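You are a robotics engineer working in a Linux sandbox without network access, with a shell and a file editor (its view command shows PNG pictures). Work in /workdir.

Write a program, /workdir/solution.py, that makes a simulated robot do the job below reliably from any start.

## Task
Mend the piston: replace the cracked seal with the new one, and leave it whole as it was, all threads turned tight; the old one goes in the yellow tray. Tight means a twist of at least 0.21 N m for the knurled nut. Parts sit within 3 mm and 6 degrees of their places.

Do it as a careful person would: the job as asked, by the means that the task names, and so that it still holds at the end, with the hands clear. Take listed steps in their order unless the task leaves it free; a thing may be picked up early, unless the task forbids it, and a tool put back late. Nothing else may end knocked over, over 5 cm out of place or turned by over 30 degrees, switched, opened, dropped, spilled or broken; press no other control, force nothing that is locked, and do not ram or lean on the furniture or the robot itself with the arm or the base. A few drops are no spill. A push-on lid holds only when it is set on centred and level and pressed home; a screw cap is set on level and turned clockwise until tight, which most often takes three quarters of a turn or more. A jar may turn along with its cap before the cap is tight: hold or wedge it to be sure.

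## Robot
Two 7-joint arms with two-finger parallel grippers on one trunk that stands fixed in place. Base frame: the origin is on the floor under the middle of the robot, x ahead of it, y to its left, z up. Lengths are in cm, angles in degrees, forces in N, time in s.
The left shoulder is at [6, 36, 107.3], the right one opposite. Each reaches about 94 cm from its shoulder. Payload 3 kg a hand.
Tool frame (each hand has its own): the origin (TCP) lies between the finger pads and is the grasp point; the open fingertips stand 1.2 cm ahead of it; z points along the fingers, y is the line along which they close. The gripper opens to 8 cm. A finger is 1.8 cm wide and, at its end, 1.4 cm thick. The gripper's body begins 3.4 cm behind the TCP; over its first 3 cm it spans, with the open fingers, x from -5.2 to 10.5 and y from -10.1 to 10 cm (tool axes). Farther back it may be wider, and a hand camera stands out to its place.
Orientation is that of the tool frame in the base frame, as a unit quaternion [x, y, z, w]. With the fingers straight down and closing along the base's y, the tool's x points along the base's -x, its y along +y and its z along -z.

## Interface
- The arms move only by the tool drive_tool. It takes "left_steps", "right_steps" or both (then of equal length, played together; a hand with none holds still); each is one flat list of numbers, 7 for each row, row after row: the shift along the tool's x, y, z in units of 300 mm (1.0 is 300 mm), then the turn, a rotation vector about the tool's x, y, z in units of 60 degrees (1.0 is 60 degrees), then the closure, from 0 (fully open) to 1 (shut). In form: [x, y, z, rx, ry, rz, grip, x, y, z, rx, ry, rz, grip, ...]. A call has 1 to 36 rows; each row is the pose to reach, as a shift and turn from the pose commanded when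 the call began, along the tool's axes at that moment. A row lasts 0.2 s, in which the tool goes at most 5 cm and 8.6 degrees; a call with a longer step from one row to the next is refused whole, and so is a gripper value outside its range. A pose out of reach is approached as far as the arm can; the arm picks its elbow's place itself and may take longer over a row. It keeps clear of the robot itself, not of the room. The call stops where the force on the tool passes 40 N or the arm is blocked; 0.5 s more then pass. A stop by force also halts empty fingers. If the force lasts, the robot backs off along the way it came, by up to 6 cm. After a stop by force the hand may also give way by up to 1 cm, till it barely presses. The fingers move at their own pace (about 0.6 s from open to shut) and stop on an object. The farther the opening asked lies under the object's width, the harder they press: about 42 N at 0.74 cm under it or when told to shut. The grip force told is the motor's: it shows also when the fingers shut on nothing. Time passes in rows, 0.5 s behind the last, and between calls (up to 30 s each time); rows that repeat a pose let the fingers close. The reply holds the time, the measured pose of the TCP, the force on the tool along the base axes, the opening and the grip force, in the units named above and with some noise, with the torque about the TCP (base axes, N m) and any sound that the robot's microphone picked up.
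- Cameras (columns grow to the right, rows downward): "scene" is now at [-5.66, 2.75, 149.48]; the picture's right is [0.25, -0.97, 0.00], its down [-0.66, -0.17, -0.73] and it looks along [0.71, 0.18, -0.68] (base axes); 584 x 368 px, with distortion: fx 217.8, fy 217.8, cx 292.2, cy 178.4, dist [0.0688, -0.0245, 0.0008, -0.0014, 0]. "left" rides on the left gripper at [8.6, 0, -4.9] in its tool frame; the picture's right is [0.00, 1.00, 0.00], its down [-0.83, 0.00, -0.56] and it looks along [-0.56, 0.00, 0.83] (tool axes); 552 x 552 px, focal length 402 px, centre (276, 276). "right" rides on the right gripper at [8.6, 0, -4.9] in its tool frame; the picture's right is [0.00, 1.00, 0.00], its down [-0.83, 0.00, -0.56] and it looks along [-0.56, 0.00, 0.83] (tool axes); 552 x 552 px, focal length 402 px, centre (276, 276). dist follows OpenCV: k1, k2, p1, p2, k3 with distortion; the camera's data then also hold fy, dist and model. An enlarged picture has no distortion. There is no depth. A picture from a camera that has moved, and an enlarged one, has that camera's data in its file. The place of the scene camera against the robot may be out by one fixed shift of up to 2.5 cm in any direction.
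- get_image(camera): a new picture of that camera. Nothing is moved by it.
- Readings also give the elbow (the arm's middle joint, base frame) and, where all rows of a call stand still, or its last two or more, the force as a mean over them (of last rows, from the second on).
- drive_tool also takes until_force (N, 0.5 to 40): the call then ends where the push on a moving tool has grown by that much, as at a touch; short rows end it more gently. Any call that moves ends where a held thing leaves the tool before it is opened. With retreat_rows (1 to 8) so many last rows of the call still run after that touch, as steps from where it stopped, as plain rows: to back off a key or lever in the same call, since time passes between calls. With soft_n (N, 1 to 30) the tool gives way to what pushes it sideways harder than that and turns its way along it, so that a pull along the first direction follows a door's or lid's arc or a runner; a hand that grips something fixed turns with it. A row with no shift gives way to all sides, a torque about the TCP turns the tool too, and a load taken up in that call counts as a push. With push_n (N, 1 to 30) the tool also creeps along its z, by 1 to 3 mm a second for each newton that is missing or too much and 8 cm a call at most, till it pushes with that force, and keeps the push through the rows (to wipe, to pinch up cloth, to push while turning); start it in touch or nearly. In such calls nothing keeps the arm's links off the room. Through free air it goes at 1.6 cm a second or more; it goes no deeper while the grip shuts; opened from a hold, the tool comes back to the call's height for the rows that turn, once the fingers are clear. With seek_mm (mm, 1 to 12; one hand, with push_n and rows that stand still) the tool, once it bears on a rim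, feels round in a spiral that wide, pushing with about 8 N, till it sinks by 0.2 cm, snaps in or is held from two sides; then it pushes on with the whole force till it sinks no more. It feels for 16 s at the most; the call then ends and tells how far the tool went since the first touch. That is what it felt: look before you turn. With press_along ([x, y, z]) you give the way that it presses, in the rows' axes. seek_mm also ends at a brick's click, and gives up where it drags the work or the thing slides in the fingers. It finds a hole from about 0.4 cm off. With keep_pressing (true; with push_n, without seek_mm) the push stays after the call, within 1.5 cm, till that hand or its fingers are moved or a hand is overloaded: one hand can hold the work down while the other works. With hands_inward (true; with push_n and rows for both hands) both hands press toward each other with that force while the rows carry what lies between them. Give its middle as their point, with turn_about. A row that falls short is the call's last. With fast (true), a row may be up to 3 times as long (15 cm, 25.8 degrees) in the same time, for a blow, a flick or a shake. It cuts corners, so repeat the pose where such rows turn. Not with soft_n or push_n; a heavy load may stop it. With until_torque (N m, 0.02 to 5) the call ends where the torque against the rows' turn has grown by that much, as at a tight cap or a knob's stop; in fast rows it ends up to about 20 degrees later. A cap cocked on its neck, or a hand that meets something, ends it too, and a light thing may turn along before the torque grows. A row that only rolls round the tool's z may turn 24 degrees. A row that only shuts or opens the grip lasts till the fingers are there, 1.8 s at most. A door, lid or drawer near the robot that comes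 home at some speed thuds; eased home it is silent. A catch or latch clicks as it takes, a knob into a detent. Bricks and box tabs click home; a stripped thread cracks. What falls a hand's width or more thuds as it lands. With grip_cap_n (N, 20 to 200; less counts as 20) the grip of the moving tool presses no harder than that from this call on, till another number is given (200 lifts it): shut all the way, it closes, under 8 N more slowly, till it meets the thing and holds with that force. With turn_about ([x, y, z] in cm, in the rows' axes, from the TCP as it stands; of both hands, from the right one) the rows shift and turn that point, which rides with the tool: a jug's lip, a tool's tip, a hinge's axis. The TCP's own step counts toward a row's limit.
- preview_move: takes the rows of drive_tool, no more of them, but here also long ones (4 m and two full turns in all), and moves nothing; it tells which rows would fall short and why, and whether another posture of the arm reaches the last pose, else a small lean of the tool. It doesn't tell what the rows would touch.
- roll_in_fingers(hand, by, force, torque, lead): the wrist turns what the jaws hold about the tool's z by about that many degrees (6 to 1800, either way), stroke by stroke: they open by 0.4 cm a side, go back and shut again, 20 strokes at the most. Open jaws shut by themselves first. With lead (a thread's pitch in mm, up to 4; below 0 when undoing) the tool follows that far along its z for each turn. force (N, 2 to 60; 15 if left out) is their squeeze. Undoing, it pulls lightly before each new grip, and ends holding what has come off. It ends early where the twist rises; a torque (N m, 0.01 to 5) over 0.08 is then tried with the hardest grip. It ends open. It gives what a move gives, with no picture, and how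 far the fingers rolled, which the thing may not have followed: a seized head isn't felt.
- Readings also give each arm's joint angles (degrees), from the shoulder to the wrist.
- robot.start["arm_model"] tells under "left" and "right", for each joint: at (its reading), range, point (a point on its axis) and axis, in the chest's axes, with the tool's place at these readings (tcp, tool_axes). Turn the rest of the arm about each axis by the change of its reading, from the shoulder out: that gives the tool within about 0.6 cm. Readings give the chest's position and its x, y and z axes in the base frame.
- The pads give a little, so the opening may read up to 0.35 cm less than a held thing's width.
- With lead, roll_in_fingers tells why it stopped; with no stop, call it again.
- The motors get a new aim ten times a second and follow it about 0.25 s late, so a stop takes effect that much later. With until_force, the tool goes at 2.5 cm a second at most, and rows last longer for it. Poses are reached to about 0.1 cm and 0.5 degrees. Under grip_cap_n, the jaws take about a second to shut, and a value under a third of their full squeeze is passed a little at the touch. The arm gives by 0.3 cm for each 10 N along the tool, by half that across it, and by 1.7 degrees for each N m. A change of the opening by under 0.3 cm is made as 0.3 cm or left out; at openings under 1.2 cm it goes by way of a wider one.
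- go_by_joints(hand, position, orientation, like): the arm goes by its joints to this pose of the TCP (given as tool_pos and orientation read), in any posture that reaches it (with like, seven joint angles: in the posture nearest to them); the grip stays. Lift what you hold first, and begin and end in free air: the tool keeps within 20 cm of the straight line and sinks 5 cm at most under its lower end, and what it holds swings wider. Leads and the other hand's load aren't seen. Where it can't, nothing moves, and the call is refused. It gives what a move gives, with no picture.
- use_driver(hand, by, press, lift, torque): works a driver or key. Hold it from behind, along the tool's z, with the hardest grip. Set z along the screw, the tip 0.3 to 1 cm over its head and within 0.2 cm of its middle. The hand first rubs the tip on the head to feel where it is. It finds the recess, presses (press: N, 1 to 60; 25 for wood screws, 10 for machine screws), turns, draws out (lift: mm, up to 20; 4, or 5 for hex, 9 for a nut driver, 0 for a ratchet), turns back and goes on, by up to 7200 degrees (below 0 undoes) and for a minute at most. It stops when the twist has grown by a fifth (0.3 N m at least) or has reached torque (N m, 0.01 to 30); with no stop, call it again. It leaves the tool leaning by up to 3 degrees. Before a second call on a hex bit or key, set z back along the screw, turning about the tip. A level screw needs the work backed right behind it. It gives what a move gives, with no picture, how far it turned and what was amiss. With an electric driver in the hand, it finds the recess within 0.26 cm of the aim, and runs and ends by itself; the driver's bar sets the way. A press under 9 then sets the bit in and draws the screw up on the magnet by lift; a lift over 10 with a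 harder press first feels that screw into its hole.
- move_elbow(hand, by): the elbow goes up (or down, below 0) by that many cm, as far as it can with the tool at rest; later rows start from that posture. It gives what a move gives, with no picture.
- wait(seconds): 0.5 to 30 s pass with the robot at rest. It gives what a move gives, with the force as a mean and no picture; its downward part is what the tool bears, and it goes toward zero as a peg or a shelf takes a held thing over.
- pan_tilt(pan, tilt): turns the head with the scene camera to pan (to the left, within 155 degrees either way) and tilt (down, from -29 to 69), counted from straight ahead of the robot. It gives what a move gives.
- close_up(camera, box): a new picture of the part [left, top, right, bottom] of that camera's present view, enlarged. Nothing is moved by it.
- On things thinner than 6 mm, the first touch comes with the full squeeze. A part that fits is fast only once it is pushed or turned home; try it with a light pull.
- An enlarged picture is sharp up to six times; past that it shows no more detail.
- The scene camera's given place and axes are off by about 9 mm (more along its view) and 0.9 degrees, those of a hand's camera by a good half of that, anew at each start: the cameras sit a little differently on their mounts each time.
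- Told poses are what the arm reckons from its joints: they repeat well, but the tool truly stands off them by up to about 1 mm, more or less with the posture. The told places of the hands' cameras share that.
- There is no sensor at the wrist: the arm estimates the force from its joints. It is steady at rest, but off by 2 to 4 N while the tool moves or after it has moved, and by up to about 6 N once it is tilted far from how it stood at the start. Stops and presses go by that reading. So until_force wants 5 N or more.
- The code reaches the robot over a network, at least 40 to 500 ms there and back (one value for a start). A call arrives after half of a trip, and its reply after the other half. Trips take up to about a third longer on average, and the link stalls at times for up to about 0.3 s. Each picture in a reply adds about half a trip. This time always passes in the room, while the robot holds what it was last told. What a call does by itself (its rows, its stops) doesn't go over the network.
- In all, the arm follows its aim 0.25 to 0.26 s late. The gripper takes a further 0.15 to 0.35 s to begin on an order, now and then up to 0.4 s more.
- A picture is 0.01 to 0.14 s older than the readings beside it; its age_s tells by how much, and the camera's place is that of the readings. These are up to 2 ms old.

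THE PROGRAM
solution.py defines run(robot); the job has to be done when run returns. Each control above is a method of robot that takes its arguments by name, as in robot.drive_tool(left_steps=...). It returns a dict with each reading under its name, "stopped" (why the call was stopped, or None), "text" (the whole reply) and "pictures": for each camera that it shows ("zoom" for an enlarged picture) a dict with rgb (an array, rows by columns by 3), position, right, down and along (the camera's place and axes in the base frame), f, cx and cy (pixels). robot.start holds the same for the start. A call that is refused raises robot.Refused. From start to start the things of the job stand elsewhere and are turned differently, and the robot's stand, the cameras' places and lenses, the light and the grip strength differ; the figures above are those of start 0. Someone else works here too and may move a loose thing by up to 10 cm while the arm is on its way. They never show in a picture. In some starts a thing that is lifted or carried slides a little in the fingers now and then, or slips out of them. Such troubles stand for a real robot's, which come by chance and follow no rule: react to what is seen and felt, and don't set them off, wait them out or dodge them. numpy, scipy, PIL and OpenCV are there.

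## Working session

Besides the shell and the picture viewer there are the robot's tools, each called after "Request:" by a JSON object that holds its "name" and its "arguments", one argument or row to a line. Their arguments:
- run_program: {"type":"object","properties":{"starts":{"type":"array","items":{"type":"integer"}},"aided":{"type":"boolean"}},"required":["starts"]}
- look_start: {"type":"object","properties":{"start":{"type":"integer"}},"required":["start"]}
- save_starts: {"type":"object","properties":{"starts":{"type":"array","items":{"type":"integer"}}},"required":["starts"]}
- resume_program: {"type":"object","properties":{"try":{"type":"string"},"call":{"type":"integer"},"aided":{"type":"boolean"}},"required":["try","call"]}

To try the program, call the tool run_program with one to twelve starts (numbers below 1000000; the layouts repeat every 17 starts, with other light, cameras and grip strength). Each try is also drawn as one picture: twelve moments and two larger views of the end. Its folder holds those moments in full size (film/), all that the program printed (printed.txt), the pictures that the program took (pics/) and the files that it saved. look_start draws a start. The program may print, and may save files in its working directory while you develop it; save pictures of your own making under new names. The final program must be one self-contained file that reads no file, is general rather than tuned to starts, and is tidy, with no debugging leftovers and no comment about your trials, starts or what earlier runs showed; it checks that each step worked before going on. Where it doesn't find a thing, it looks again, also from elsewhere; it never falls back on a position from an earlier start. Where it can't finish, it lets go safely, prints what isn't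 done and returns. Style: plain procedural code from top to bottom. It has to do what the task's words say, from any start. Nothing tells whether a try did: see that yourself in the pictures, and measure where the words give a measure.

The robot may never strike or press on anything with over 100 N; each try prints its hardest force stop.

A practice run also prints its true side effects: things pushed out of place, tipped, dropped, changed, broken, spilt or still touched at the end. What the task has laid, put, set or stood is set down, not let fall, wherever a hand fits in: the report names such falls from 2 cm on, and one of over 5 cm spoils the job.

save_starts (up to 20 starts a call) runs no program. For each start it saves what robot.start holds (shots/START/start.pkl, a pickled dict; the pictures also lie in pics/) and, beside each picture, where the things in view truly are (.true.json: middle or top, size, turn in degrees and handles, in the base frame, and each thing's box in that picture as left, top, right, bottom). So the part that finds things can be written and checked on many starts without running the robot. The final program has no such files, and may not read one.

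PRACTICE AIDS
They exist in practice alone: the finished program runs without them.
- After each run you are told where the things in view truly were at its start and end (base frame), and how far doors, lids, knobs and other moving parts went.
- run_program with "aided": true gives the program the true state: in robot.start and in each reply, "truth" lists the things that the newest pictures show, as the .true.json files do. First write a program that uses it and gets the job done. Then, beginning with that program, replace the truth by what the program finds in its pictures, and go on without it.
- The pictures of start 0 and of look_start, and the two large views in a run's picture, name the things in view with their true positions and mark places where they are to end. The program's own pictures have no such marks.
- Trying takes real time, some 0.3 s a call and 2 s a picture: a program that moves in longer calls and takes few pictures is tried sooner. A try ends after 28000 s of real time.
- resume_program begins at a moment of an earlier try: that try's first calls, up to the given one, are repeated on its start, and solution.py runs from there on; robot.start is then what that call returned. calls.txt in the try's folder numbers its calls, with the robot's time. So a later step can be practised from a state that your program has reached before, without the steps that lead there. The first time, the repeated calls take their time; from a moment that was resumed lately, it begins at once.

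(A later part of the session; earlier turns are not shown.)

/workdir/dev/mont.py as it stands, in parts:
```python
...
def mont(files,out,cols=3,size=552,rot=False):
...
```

```bash
cd /workdir; for s in 3 5 6; do echo == $s; sed -n '/^pull/,$p' runs/010_start$s/out.txt | sed -E "s/\[[-0-9.]+, [-0-9.]+, ([0-9.]+)\] y/z\1 y/; s/\{'knu': \(\[[-0-9.]+, [-0-9.]+, /(/; s/\['stopped in row/[/; s/\(..*: the / /" | cut -c1-130 | awk '!/^step/ || (n++%2==0)' ; done; grep -n "stop\|door" runs/010_start3/out.txt | head -5 | cut -c1-200
```

```text
== 3
pull 109.7 z86.36 y-172 l0.4 F [0.4, 1.1, -1.1] Tz 0.05 w 2.9 40.9 ['hardest press of base, trunk or arm so far: 97 N', 'stops so 
lift 110.7 z88.4 y-172 l0.5 F [0.7, 1.4, -1.4] Tz 0.07 w 2.9 41.3 ['hardest press of base, trunk or arm so far: 97 N', 'stops so f
down 114.5 z86.0 y-172 l0.4 F [1.3, 1.6, -1.0] Tz 0.15 w 2.9 40.8 ['hardest press of base, trunk or arm so far: 97 N', 'stops so f
turn 117.9 z85.88 y-112 l0.3 F [-1.8, -0.1, -2.5] Tz 0.12 w 2.9 40.6 ['hardest press of base, trunk or arm so far: 97 N', 'stops s
turn 128.5 z85.68 y-112 l0.1 F [0.6, 4.6, 0.1] Tz 0.03 w 2.83 20.9 ['hardest press of base, trunk or arm so far: 97 N', 'stops so 
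turn 138.7 z85.58 y-112 l0.4 F [0.9, 1.7, 0.1] Tz 0.11 w 2.94 19.8 ['hardest press of base, trunk or arm so far: 97 N', 'stops so 
turn 149.1 z85.48 y-113 l0.3 F [-3.0, 0.8, -0.7] Tz 0.17 w 2.96 16.5 ['hardest press of base, trunk or arm so far: 97 N', 'stops s
turn 159.8 z85.33 y-112 l0.3 F [1.8, 1.4, -2.4] Tz 0.09 w 2.83 17.6 ['hardest press of base, trunk or arm so far: 97 N', 'stops so
turn 170.4 z85.22 y-113 l0.0 F [4.8, 8.4, 0.1] Tz 0.13 w 2.83 20.5 ['hardest press of base, trunk or arm so far: 97 N', 'stops so 
turn 182.2 z85.18 y-113 l0.3 F [-1.1, -1.7, -1.4] Tz 0.16 w 2.83 20.7 ['hardest press of base, trunk or arm so far: 97 N', 'stops 
turn 190.6 z85.09 y67 l0.6 F [-0.1, 0.0, 0.9] Tz 0.3 w 2.89 17.8 ['hardest press of base, trunk or arm so far: 97 N', 'stops so fa
held 192.2 z85.09 y67 l0.7 F [-0.1, 1.1, 4.3] Tz 0.24 w 2.89 17.8 ['hardest press of base, trunk or arm so far: 97 N', 'stops so f
open 195.1 z84.99 y67 l0.7 F [1.6, 0.8, 0.6] Tz 0.13 w 4.19 0.1 ['hardest press of base, trunk or arm so far: 97 N', 'stops so far
rest 199.7 z85.06 y-163 l0.3 F [0.8, 0.0, -0.3] Tz 0.03 w 4.19 0.1 ['hardest press of base, trunk or arm so far: 97 N', 'stops so 
step 202.6 z85.06 y-164 l0.3 F [0.0, 0.3, 0.0] Tz 0.32 w 2.92 42.1 ['hardest press of base, trunk or arm so far: 97 N', 'stops so 
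step 205.1 z85.06 y-167 l0.1 F [0.3, 0.6, 1.0] Tz 0.25 w 2.92 42.1 ['hardest press of base, trunk or arm so far: 97 N', 'stops so 
step 208.4 z85.06 y-170 l0.2 F [-2.0, 2.4, -2.8] Tz 0.24 w 2.91 41.7 ['hardest press of base, trunk or arm so far: 97 N', 'stops s
step 210.8 z85.08 y-173 l0.2 F [0.7, 2.1, 0.2] Tz 0.13 w 2.89 41.9 ['hardest press of base, trunk or arm so far: 97 N', 'stops so 
step 213.4 z85.09 y-176 l0.3 F [1.9, 0.5, 0.6] Tz -0.03 w 2.86 42.2 ['hardest press of base, trunk or arm so far: 97 N', 'stops so
step 215.9 z85.1 y-179 l0.0 F [0.6, 0.7, 0.1] Tz 0.05 w 2.82 41.8 ['hardest press of base, trunk or arm so far: 97 N', 'stops so f
step 218.4 z85.11 y175 l0.1 F [-0.5, 1.3, -0.3] Tz 0.39 w 2.82 41.5 ['hardest press of base, trunk or arm so far: 97 N', 'stops so
step 220.9 z85.12 y165 l0.1 F [-0.8, 0.5, 0.6] Tz 0.51 w 2.83 42.0 ['hardest press of base, trunk or arm so far: 97 N', 'stops so 
step 223.4 z85.18 y155 l0.1 F [-1.0, -0.2, 1.5] Tz 0.32 w 2.91 41.9 ['hardest press of base, trunk or arm so far: 97 N', 'stops so
step 226.0 z85.19 y144 l0.3 F [-1.2, -1.1, 1.1] Tz 0.13 w 2.91 41.6 ['hardest press of base, trunk or arm so far: 97 N', 'stops so
open 229.7 z85.19 y139 l0.3 F [1.9, 1.0, 0.4] Tz 0.12 w 4.97 0.0 ['hardest press of base, trunk or arm so far: 97 N', 'stops so fa
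== 5
pull 117.2 z86.32 y-168 l0.3 F [1.5, -1.1, -1.3] Tz 0.1 w 2.93 41.5 ['stops so far: 1'] (85.6], 133.0, 0)}
lift 118.5 z88.32 y-168 l0.4 F [0.7, -1.4, -1.7] Tz 0.06 w 2.93 41.3 ['stops so far: 1'] (87.6], 133.0, 0)}
down 122.7 z85.9 y-168 l0.4 F [1.8, -1.9, 0.1] Tz 0.16 w 2.93 41.1 ['stops so far: 1', 'stopped in row 14  force on the tool chang
turn 126.5 z85.81 y-107 l0.1 F [4.0, -0.1, -2.5] Tz 0.03 w 2.93 41.7 ['stops so far: 1'] (85.0], -168.0, 0)}
turn 138.8 z85.62 y-108 l0.0 F [0.9, 0.4, -0.5] Tz 0.04 w 2.85 17.2 ['stops so far: 1'] (84.9], -108.0, 0)}
turn 150.2 z85.48 y-108 l0.1 F [0.8, -1.1, -1.2] Tz 0.14 w 2.93 23.6 ['stops so far: 1'] (84.8], -45.0, 0)}
turn 162.8 z85.43 y-108 l0.1 F [1.6, 0.0, -2.1] Tz 0.08 w 2.96 24.8 ['stops so far: 1'] (84.7], 15.0, 0)}
turn 175.0 z85.26 y-108 l0.1 F [2.6, -1.4, -3.7] Tz 0.1 w 2.85 19.3 ['stops so far: 1'] (84.6], 73.0, 0)}
turn 186.2 z85.26 y-108 l0.3 F [3.4, -0.7, 0.9] Tz 0.1 w 2.93 24.7 ['stops so far: 1'] (84.5], 134.0, 0)}
turn 197.9 z85.19 y-108 l0.2 F [1.8, -0.1, 0.1] Tz 0.04 w 2.96 24.6 ['stops so far: 1'] (84.4], -166.0, 0)}
turn 208.0 z85.08 y103 l0.5 F [2.2, -0.9, -1.4] Tz 0.24 w 2.89 23.1 ['stops so far: 1', 'stopped in row 6  torque grew by the amou
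held 209.8 z85.08 y103 l0.4 F [0.0, -3.1, -1.1] Tz 0.35 w 2.89 22.2 ['stops so far: 1'] 
open 213.0 z85.08 y103 l0.4 F [1.3, -0.1, 0.3] Tz 0.07 w 4.18 0.0 ['stops so far: 1'] 
rest 218.1 z85.11 y-159 l0.4 F [0.7, 0.0, 0.4] Tz 0.06 w 4.18 0.2 ['stops so far: 1'] 
step 221.4 z85.11 y-160 l0.1 F [-0.1, -1.3, -0.2] Tz 0.42 w 2.93 42.0 ['stops so far: 1'] 
step 224.2 z85.1 y-163 l0.1 F [2.3, -0.6, -1.1] Tz 0.31 w 2.93 41.6 ['stops so far: 1'] 
step 227.0 z85.1 y-166 l0.0 F [0.1, -0.3, -0.2] Tz 0.33 w 2.93 42.3 ['stops so far: 1'] (84.4], 106.0, 0)}
step 229.8 z85.1 y-169 l0.0 F [0.9, -0.9, -1.0] Tz 0.06 w 2.93 41.9 ['stops so far: 1'] 
step 232.7 z85.1 y-173 l0.1 F [1.0, 0.1, 0.4] Tz 0.11 w 2.89 42.3 ['stops so far: 1'] 
step 235.5 z85.1 y-176 l0.1 F [-0.1, -0.6, 0.3] Tz 0.15 w 2.89 42.2 ['stops so far: 1'] 
step 238.3 z85.1 y178 l0.1 F [0.7, -0.9, 1.4] Tz 0.2 w 2.81 42.1 ['stops so far: 1'] 
step 241.1 z85.09 y169 l0.1 F [3.1, 1.5, 0.1] Tz 0.65 w 2.85 41.6 ['stops so far: 1'] (84.4], 100.0, 0)}
step 244.0 z85.09 y158 l0.0 F [2.2, -0.3, 0.8] Tz 0.33 w 2.93 41.9 ['stops so far: 1'] 
step 246.9 z85.08 y148 l0.0 F [-0.9, -1.1, -0.3] Tz 0.07 w 2.93 42.3 ['stops so far: 1'] 
open 249.8 z85.08 y143 l0.0 F [0.3, -0.8, -1.0] Tz 0.06 w 4.98 0.0 ['stops so far: 1'] 
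== 6
pull 96.6 z86.3 y70 l0.3 F [0.4, 1.9, -2.0] Tz 0.03 w 2.93 35.3  (85.6], -169.0, 0)}
lift 97.5 z88.35 y70 l0.3 F [-0.1, 0.7, -2.9] Tz -0.06 w 2.93 35.3  (87.6], -169.0, 0)}
down 101.3 z85.86 y70 l0.3 F [-0.3, 0.7, -1.6] Tz 0.1 w 2.93 35.5 [ 16  force on the tool changed'] (85.1], -169.0, 0)}
turn 104.6 z85.79 y130 l0.3 F [-3.7, 0.1, -3.0] Tz 0.12 w 2.93 35.4  (85.0], -110.0, 0)}
turn 115.3 z85.55 y130 l0.0 F [0.0, 1.9, -1.8] Tz 0.03 w 2.84 18.1  (84.9], -50.0, 0)}
turn 127.0 z85.51 y130 l0.3 F [-0.1, -0.7, -2.8] Tz 0.03 w 2.93 20.7  (84.8], 11.0, 0)}
turn 138.2 z85.37 y130 l0.1 F [0.1, -1.1, -2.2] Tz 0.08 w 2.96 21.1  (84.7], 71.0, 0)}
turn 151.2 z85.26 y130 l0.1 F [0.2, 1.9, -0.5] Tz 0.08 w 2.84 18.2  (84.6], 130.0, 0)}
turn 163.9 z85.2 y130 l0.1 F [-2.3, 1.5, 0.1] Tz 0.08 w 2.93 21.2  (84.5], -169.0, 0)}
turn 173.9 z85.11 y130 l0.3 F [-4.6, 1.0, 1.9] Tz 0.15 w 2.93 21.1  (84.4], -109.0, 0)}
turn 181.6 z85.05 y-14 l0.1 F [-0.6, 1.4, 0.2] Tz 0.07 w 2.84 19.0 [ 5  torque grew by the amount '] (84.4], 167.0, 0)}
held 183.1 z85.05 y-14 l0.1 F [0.3, 0.3, 0.1] Tz 0.11 w 2.84 18.8  
open 185.6 z85.05 y-14 l0.1 F [0.0, -0.3, -0.1] Tz 0.04 w 4.23 0.2  
rest 189.5 z85.07 y67 l0.1 F [-0.7, 0.6, -1.2] Tz 0.17 w 4.23 0.0  
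step 191.8 z85.07 y65 l0.1 F [-2.6, 0.9, 0.3] Tz 0.12 w 2.87 36.1  
step 194.1 z85.07 y62 l0.1 F [-1.9, -0.1, 1.0] Tz 0.07 w 2.81 36.1  
step 196.4 z85.07 y60 l0.2 F [2.9, -0.6, 0.0] Tz 0.28 w 2.81 35.6  
step 198.7 z85.07 y57 l0.3 F [3.0, -1.2, 0.3] Tz 0.45 w 2.81 36.0  (84.4], 166.0, 0)}
step 200.9 z85.06 y54 l0.3 F [0.9, -0.4, 0.2] Tz 0.56 w 2.81 35.9  (84.4], 164.0, 0)}
step 203.2 z85.06 y51 l0.3 F [1.6, 0.1, 0.5] Tz 0.5 w 2.84 35.9  (84.4], 162.0, 0)}
step 205.5 z85.06 y44 l0.1 F [0.4, -1.7, 1.3] Tz 0.38 w 2.9 36.4  
step 207.8 z85.06 y34 l0.1 F [0.2, -1.6, 1.8] Tz 0.33 w 2.93 36.0  
step 210.1 z85.07 y24 l0.3 F [2.7, -1.9, 2.0] Tz -0.03 w 2.87 35.3  
step 212.4 z85.07 y15 l0.3 F [2.1, -1.6, 0.4] Tz 0.4 w 2.81 35.8  (84.4], 161.0, 0)}
open 214.7 z85.08 y9 l0.3 F [0.1, 1.2, -0.8] Tz 0.13 w 4.99 0.1  
18:turn 37.3 [69.99, -21.48, 85.28] y-173 l0.8 F [3.0, -9.2, 0.8] Tz 0.07 w 2.82 33.1 ['the right forearm leant on something, up to 97 N', 'hardest press of base, trunk or arm so far: 97 N', 'stops so
19:turn 48.1 [69.89, -21.5, 85.39] y-172 l0.4 F [-2.5, 2.5, 2.5] Tz 0.07 w 2.9 41.1 ['hardest press of base, trunk or arm so far: 97 N', 'stops so far: 2'] {'knu': ([70.0, -21.5, 84.6], 127.0, 0)}
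20:turn 58.6 [70.07, -21.47, 85.47] y-172 l0.2 F [-1.0, 0.1, 0.5] Tz 0.05 w 2.91 42.0 ['hardest press of base, trunk or arm so far: 97 N', 'stops so far: 2'] {'knu': ([70.0, -21.5, 84.7], 67.0, 0)}
21:turn 68.1 [69.95, -21.48, 85.54] y-172 l0.3 F [1.2, -0.3, 2.6] Tz 0.09 w 2.83 33.4 ['hardest press of base, trunk or arm so far: 97 N', 'stops so far: 2'] {'knu': ([70.0, -21.5, 84.8], 7.0, 0)}
22:turn 77.9 [70.0, -21.47, 85.68] y-172 l0.3 F [0.8, -0.4, 2.5] Tz 0.03 w 2.9 40.5 ['hardest press of base, trunk or arm so far: 97 N', 'stops so far: 2'] {'knu': ([70.0, -21.5, 84.9], -53.0, 0)}
```

View /workdir/runs/010_start3/film.png

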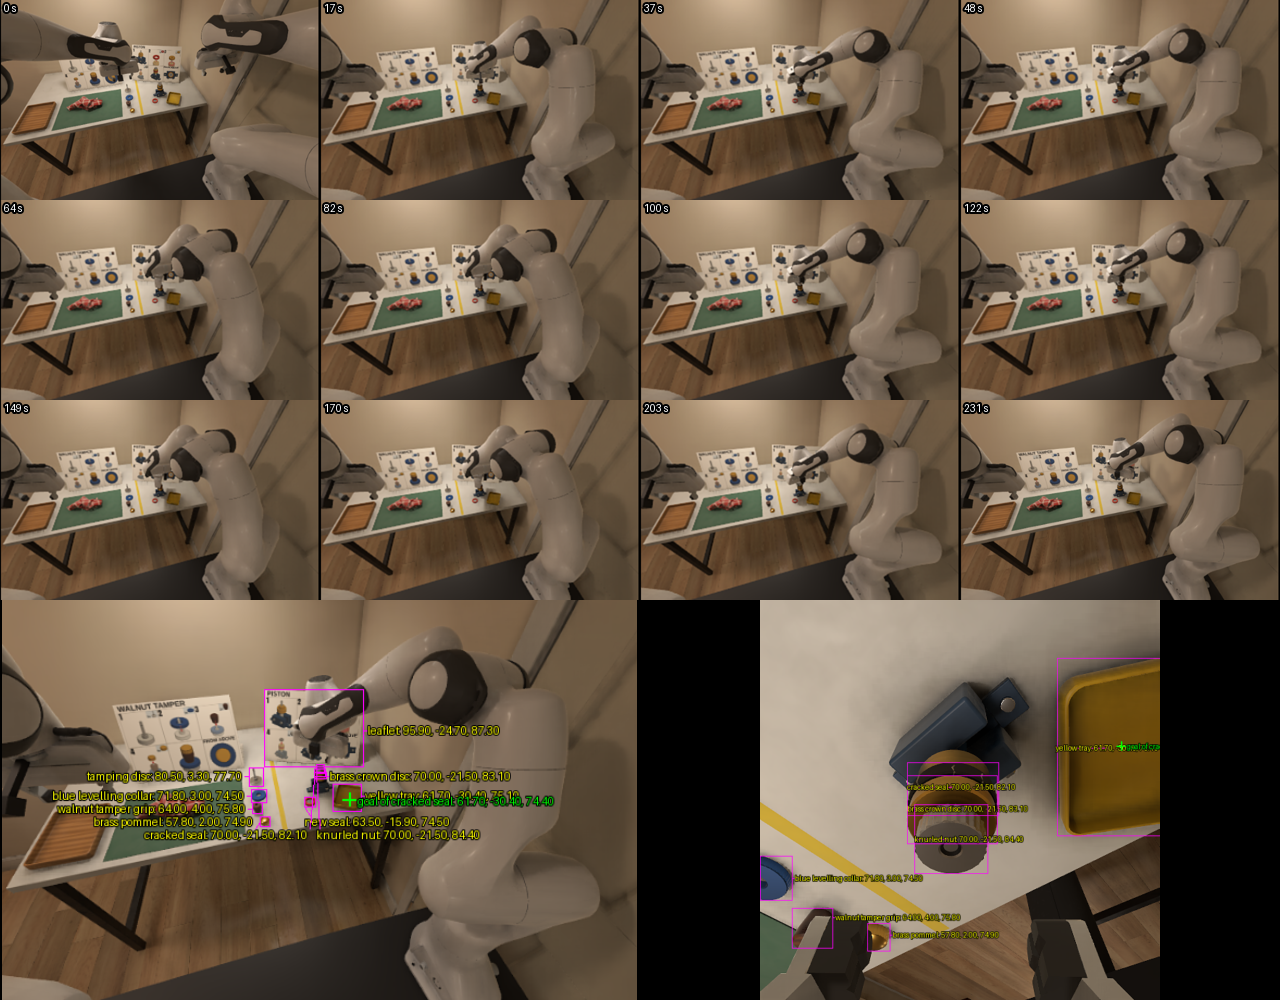

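```bash
cd /workdir; grep -il "crack\|sound\|heard" runs/010*/out.txt; grep -m1 "stops so far" runs/010_start5/out.txt | cut -c1-250; cat > dev/data.py <<'EOF'
import pickle,glob,numpy as np
def load(run): return pickle.load(open(f'/workdir/runs/{run}/log.pkl','rb'))
S10=[1,2,3,4,5,6,7,8,11,13,14,15]
def truth(L):
    T={}
    for e in L[:12]:
        for t in e.get('truth') or []: T.setdefault(t['name'],t)
    return T
EOF
python3 - <<'EOF'
import sys; sys.path.insert(0,'dev')
from data import *; from mont import mont
ims=[]
for s in (2,8,13):
    L=load(f'010_start{s}')
    ims+=[L[i]['pic']['rgb'][:,:,::-1] for i in (2,3,4,5,6,7,8,9,10,11)]
mont(ims,'pics/m.png',10//2,330)
EOF
```

```text
turn 39.3 [70.07, -21.49, 85.27] y-168 l0.4 F [3.0, -4.2, -1.1] Tz -0.03 w 2.81 40.8 ['the right forearm leant on something, up to 25 N', 'stops so far: 1', 'stopped in row 13 (rig..d): the arm was blocked; the com'] {'knu': ([70.0, -21.5, 84.5], -16
```

View /workdir/pics/m.png

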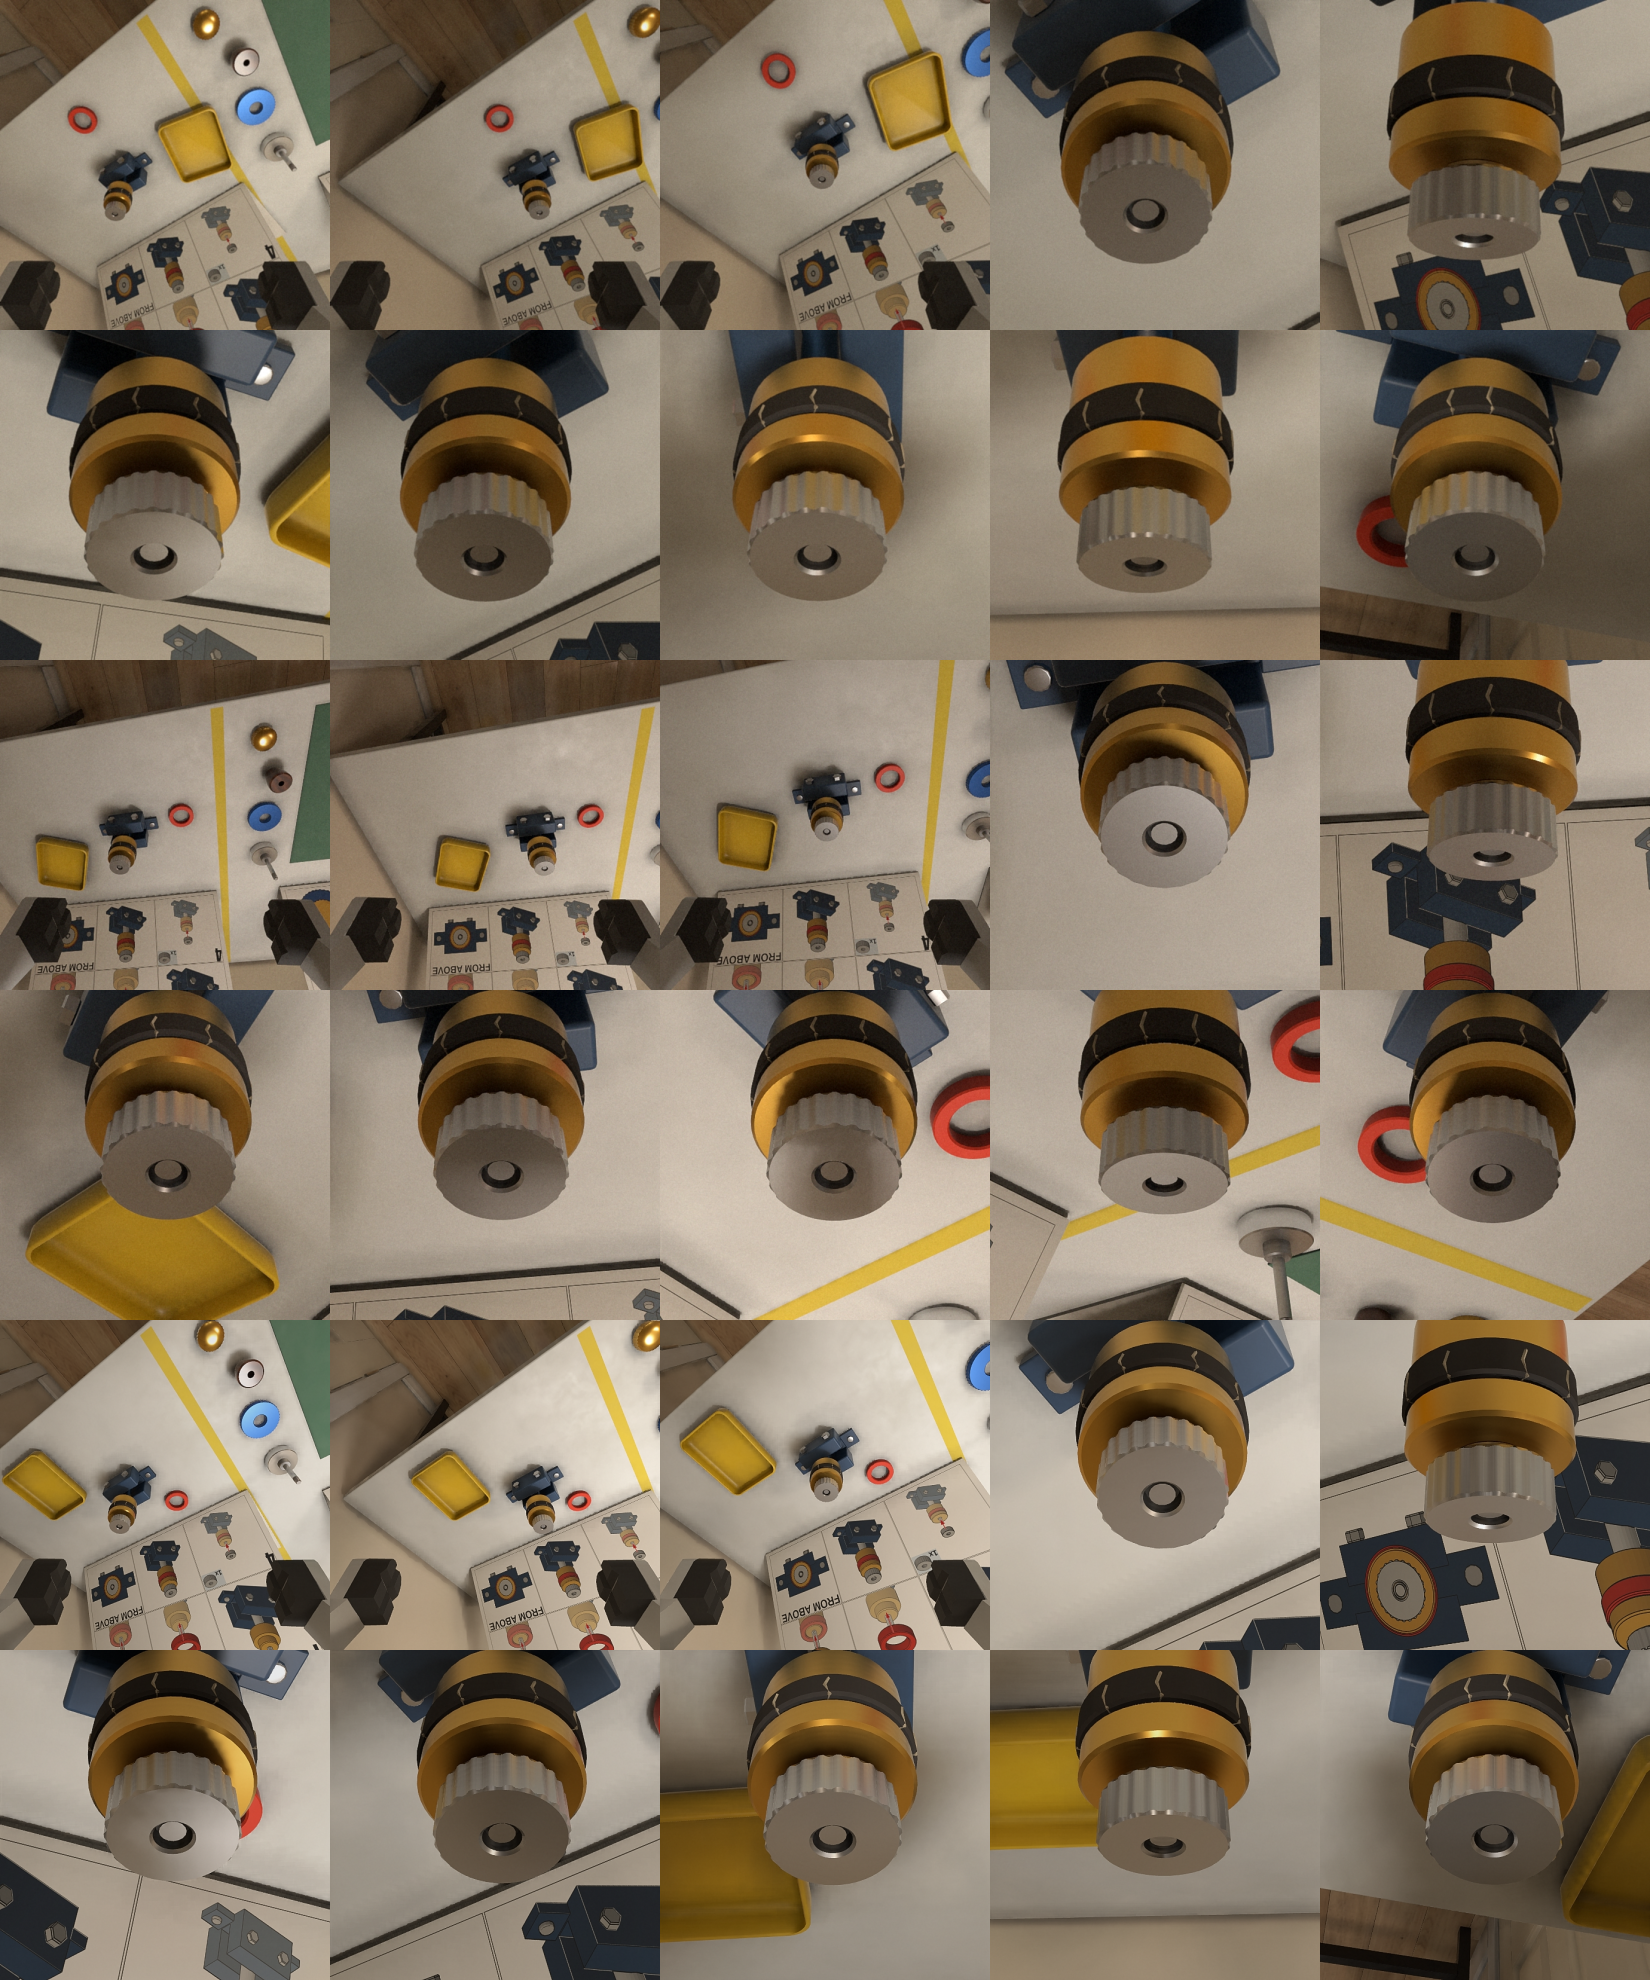

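```bash
cd /workdir; ls; ls dev runs | head -100; cat dev/lib1.py; cat dev/data.py dev/mont.py dev/logm.py
```

```text
dev
pics
runs
shots
solution.py
start0
dev:
data.py
lib0.py
lib1.py
logm.py
mont.py

runs:
002_start0
003_start0
004_start0
005_start0
006_start0
007_start0
007_start10
007_start16
008_start0
009_start0
010_start1
010_start11
010_start13
010_start14
010_start15
010_start2
010_start3
010_start4
010_start5
010_start6
010_start7
010_start8
import numpy as np, cv2, pickle, time
from scipy.spatial.transform import Rotation as Rot

def pose(r, hand):
    return np.array(r[hand+'_tool_pos'],float), Rot.from_quat(r[hand+'_orientation']).as_matrix()

def down(yaw, tilt=0.0, side=0.0):
    R0=np.diag([-1.,1,-1])
    return Rot.from_euler('ZYX',[yaw,-tilt,side],degrees=True).as_matrix()@R0

SEEN={}
import builtins
def print(*a): builtins.print(*a,file=open('out.txt','a'))
def show(tag,r,hand,names=('knurled nut','brass crown disc','cracked seal','new seal')):
    txt=[l for l in r['text'].split('\n') if not (l.startswith(('left','right','chest','head','clock')))]
    T={t['name'][:3]:(t.get('centre'),t.get('yaw'),t.get('tilt')) for t in r.get('truth',[]) if t['name'] in names}
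    T={k:v for k,v in T.items() if SEEN.get(k)!=v}; SEEN.update(T)
    txt=[t[:22]+'..'+t[28:60] if t.startswith('stopped in') else t for t in txt]
    if 'clock' not in r:
        if T: print(tag,T)
        return
    p,R=pose(r,hand)
    print(tag,r['clock'],r[hand+'_tool_pos'],'y%.0f l%.1f'%(np.degrees(np.arctan2(-R[1,0],-R[0,0])),np.degrees(np.arccos(min(1,-R[2,2])))),'F',r[hand+'_ft_force'],'Tz',r[hand+'_wrist_torque'][2],'w',r[hand+'_gripper_width'],r[hand+'_finger_force'],txt or '',T or '')

class Arm:
    def __init__(s, robot, hand):
        s.robot=robot; s.hand=hand
        s.last=robot.start if 'clock' in robot.start else robot.wait(seconds=0.5)
        s.sync(s.last); s.g=1-s.last[hand+'_gripper_width']/8; s.g=min(1,max(0,s.g)); s.log=[]
    def sync(s,r):
        s.last=r; s.p,s.R=pose(r,s.hand)
    def rows(s,rows,**kw):
        r=s.robot.drive_tool(**{s.hand+'_steps':[float(x) for row in rows for x in row]},**kw)
        s.sync(r); return r
    def move(s,p=None,R=None,w=None,step=4.5,astep=8,hold=0,**kw):
        p=s.p if p is None else np.array(p,float); R=s.R if R is None else R
        if w is not None: s.g=1-w/8
        d=s.R.T@(p-s.p); rv=Rot.from_matrix(s.R.T@R).as_rotvec(degrees=True)
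        n=int(max(1,np.ceil(np.linalg.norm(d)/step),np.ceil(np.linalg.norm(rv)/astep)))
        assert n+hold<=36
        return s.rows([list(d*i/n/30)+list(rv*i/n/60)+[s.g] for i in list(range(1,n+1))+[n]*hold],**kw)
    def grip(s,w,hold=0,**kw):
        s.g=1-w/8
        return s.rows([[0]*6+[s.g]]*(1+hold),**kw)
    def roll(s,by,**kw):
        n=int(np.ceil(abs(by)/23.9))
        return s.rows([[0,0,0,0,0,by*i/n/60,s.g] for i in range(1,n+1)],**kw)
    def yaw(s): return np.degrees(np.arctan2(-s.R[1,0],-s.R[0,0]))
    def j7(s): return s.last[s.hand+'_joint angles'][6]
    def shot(s,tag,at=None,half=3.0):
        r=s.robot.get_image(camera=s.hand) if at is None else None
        if at is not None:
            C=s.p+s.R@[8.6,0,-4.9]; d=s.R.T@(np.array(at)-C)
            z=d@[-0.5615,0,0.8275]; u=276+402*d[1]/z; v=276+402*(d@[-0.8275,0,-0.5615])/z; h=max(46,402*half/z)
            u=np.clip(u,h,552-h); v=np.clip(v,h,552-h)
            r=s.robot.close_up(camera=s.hand,box=[int(u-h),int(v-h),int(u-h)+int(2*h),int(v-h)+int(2*h)])
        pic=list(r['pictures'].values())[0]
        s.log.append(dict(tag=tag,pic=pic,p=s.p,R=s.R,w=s.last[s.hand+'_gripper_width'],truth=r.get('truth')))
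        pickle.dump(s.log,open('log.pkl','wb'))
        show('  '+tag,r,s.hand)
        return r
import pickle,glob,numpy as np
def load(run): return pickle.load(open(f'/workdir/runs/{run}/log.pkl','rb'))
S10=[1,2,3,4,5,6,7,8,11,13,14,15]
def truth(L):
    T={}
    for e in L[:12]:
        for t in e.get('truth') or []: T.setdefault(t['name'],t)
    return T
import sys,cv2,numpy as np,os
def mont(files,out,cols=3,size=552,rot=False):
    ims=[]
    for f in files:
        m=cv2.imread(f) if isinstance(f,str) else f
        if rot: m=m[::-1,::-1].copy()
        s=size/max(m.shape[:2]); m=cv2.resize(m,None,fx=s,fy=s,interpolation=cv2.INTER_AREA if s<1 else cv2.INTER_CUBIC)
        c=np.zeros((size,size,3),np.uint8); c[:m.shape[0],:m.shape[1]]=m[:size,:size]
        if isinstance(f,str):
            parts=f.split('/'); lab=(parts[-3][-12:]+' ' if len(parts)>2 else '')+parts[-1][:-4]
            cv2.putText(c,lab,(4,14),0,0.45,(0,255,0),1)
        ims.append(c)
    while len(ims)%cols: ims.append(np.zeros_like(ims[0]))
    cv2.imwrite(out,np.vstack([np.hstack(ims[i:i+cols]) for i in range(0,len(ims),cols)]))
if __name__=='__main__':
    out,cols,size=sys.argv[1],int(sys.argv[2]),int(sys.argv[3])
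    mont(sys.argv[4:],out,cols,size)
import sys,pickle,cv2,numpy as np
sys.path.insert(0,'/workdir/dev')
from mont import mont
L=pickle.load(open(sys.argv[1],'rb'))
idx=eval(sys.argv[2]) if len(sys.argv)>2 else range(len(L))
ims=[]
for i in idx:
    if i>=len(L): break
    m=L[i]['pic']['rgb'][:,:,::-1].copy(); cv2.putText(m,f"{i} {L[i]['tag']}",(4,20),0,0.7,(0,255,0),2); ims.append(m)
mont(ims,'/workdir/pics/m.png',int(sys.argv[3]) if len(sys.argv)>3 else 3,int(sys.argv[4]) if len(sys.argv)>4 else 552)
print([(i,e['tag']) for i,e in enumerate(L)])
```

```bash
cd /workdir; cat solution.py | sed -n '/^def run/,$p'; cat shots/0/pics/*scene*.true.json | head -150; ls shots/0 shots/0/pics
```

```text
def run(robot):
    T={t['name']:t for t in robot.start['truth']}
    c=np.array(T['knurled nut']['centre']); Z=np.array([0,0,1.])
    hand,other,sg=('left','right',1) if c[1]>0 else ('right','left',-1)
    a=Arm(robot,hand); b=Arm(robot,other)
    S=lambda tag,r: show(tag,r,hand,('knurled nut',))
    a.log.append(dict(tag='start',pic=robot.start['pictures']['scene'],truth=robot.start['truth']))
    r=robot.close_up(camera='scene',box=[146,92,438,276]); a.log.append(dict(tag='scene2',pic=r['pictures']['zoom'],truth=r['truth']))
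    b.move([36,-30*sg,116],down(10*sg)); show('idle',b.last,other,())
    hd=np.degrees(np.arctan2(c[1]-36*sg*0.3,c[0]-6))
    def P(z,df=0,dl=0,h=hd):
        f=np.array([np.cos(np.radians(h)),np.sin(np.radians(h)),0]); l=np.cross(Z,f)
        return np.array([c[0],c[1],z])+df*f+dl*l
    for z,df,dl in [(106,-17,7),(106,-17,-7),(104,-9,0)]:
        a.move(P(z,df,dl),down(hd),hold=1); a.shot('survey')
    for z,df,dy,t,sd in [(94,-2,0,0,0),(89,-5,0,20,0),(88,0,55,0,0),(88,0,0,0,0),(88,0,-60,0,0),(89,-3,-60,15,0),(88,0,-130,0,0)]:
        y=hd+sg*dy
        a.move(P(z,df,0,y),down(y,t,sd),hold=1); S('view',a.last); print('   j',a.last[hand+'_joint angles']); a.shot('cal',P(84),4.0)
    if round(T['new seal']['yaw']) not in (26,161,-179,67,-4): return
    a.move(P(85.15),down(a.yaw()),w=4.2,step=2)
    room=lambda d: ((a.j7()+195) if d*sg>0 else (105-a.j7()))/0.92
    S('roll',a.roll(room(1))); z=85.15
    for k in range(12):
        a.move(P(z),down(a.yaw()))
        a.grip(2.2); S('turn',a.roll(-300)); z+=0.125*300/360
        if k>=7:
            r=a.move(a.p+0.5*Z,step=0.25,until_force=7); S('pull',r)
            if not r['stopped']: break
        a.grip(4.2); a.roll(300)
    S('lift',a.move(a.p+2*Z,step=1)); a.shot('nut held',a.p+a.R@[0,0,0.3],3.5)
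    S('down',a.move(a.p-3.5*Z,step=0.2,until_force=6)); a.shot('nut on',P(85.5),3.5)
    z=a.p[2]-0.1
    for k in range(10):
        if k: a.move(P(z),down(a.yaw())); a.grip(2.6)
        r=a.roll(300,until_torque=0.25); S('turn',r); z-=0.104
        if r['stopped']: break
        a.grip(4.2); a.roll(-300)
    S('held',robot.wait(seconds=1))
    a.grip(4.2); S('open',robot.wait(seconds=1)); a.shot('tight',P(85),3.5)
    a.roll(-room(-1)+30); a.move(P(85.15),down(a.yaw())); S('rest',robot.wait(seconds=1)); a.grip(0)
    for k in range(20):
        a.rows([[0,0,0,0,0,(1.5 if k<12 else 5)/60,1.0]]*3); S('step',a.last)
    a.grip(5); S('open',a.last); a.move(P(90))
{"time_s": 0.0, "things": [{"name": "new seal", "centre": [64.6, 20.1, 74.5], "size": [4.4, 4.4, 1.0], "yaw": -66.0, "tilt": 0, "foot_top_z": [74.0, 75.0], "box": [290, 184, 299, 192]}, {"name": "brass crown disc", "centre": [68.2, 30.8, 83.1], "size": [4.1, 3.9, 1.0], "yaw": -45.0, "tilt": 0, "foot_top_z": [82.6, 83.6], "box": [270, 164, 279, 170]}, {"name": "knurled nut", "centre": [68.2, 30.8, 84.4], "size": [3.0, 2.9, 1.6], "yaw": -45.0, "tilt": 0, "foot_top_z": [83.6, 85.2], "box": [271, 161, 278, 166]}, {"name": "cracked seal", "centre": [68.2, 30.8, 82.1], "size": [4.4, 4.4, 1.0], "yaw": -45.0, "tilt": 0, "foot_top_z": [81.6, 82.6]}, {"name": "tray", "top": [76.7, 15.4, 74.4], "size": [8.9, 11.4], "yaw": -37.0}, {"name": "walnut tamper grip", "centre": [46.0, 44.5, 75.8], "size": [3.4, 3.2, 3.6], "yaw": -45.0, "tilt": 0, "foot_top_z": [74.0, 77.6], "box": [224, 201, 233, 211]}, {"name": "brass pommel", "centre": [43.0, 38.7, 74.9], "size": [3.4, 3.3, 1.8], "yaw": -45.0, "tilt": 0, "foot_top_z": [74.0, 75.8], "box": [235, 212, 243, 220]}, {"name": "blue levelling collar", "centre": [52.2, 49.4, 74.5], "size":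 [5.8, 5.5, 1.0], "yaw": -45.0, "tilt": 0, "foot_top_z": [74.0, 75.0], "box": [219, 191, 233, 201]}, {"name": "tamping disc", "centre": [58.1, 55.7, 77.7], "size": [4.9, 4.9, 7.4], "yaw": -45.0, "tilt": 0, "foot_top_z": [74.0, 81.4], "box": [214, 174, 226, 189]}, {"name": "red towel", "centre": [30.5, 70.4, 76.2], "corners": [[21.2, 79.9, 74.4], [35.2, 61.3, 75.5], [38.8, 63.9, 75.3], [25.7, 80.1, 74.6]], "top_z": 79.8, "own_corners": [[26.9, 66.0, 74.3], [38.8, 63.9, 75.3], [38.6, 69.0, 74.3], [20.8, 77.1, 74.3]], "lies_open": 0.22, "box": [109, 208, 180, 239]}]}shots/0:
pics
start.pkl

shots/0/pics:
000_left.json
000_left.png
000_left.true.json
000_right.json
000_right.png
000_right.true.json
000_scene.json
000_scene.png
000_scene.true.json
```

```bash
cd /workdir; python dev/logm.py runs/010_start3/log.pkl "range(0,15)" 4 480
```

```text
[(0, 'start'), (1, 'scene2'), (2, 'survey'), (3, 'survey'), (4, 'survey'), (5, 'cal'), (6, 'cal'), (7, 'cal'), (8, 'cal'), (9, 'cal'), (10, 'cal'), (11, 'cal'), (12, 'nut held'), (13, 'nut on'), (14, 'tight')]
```

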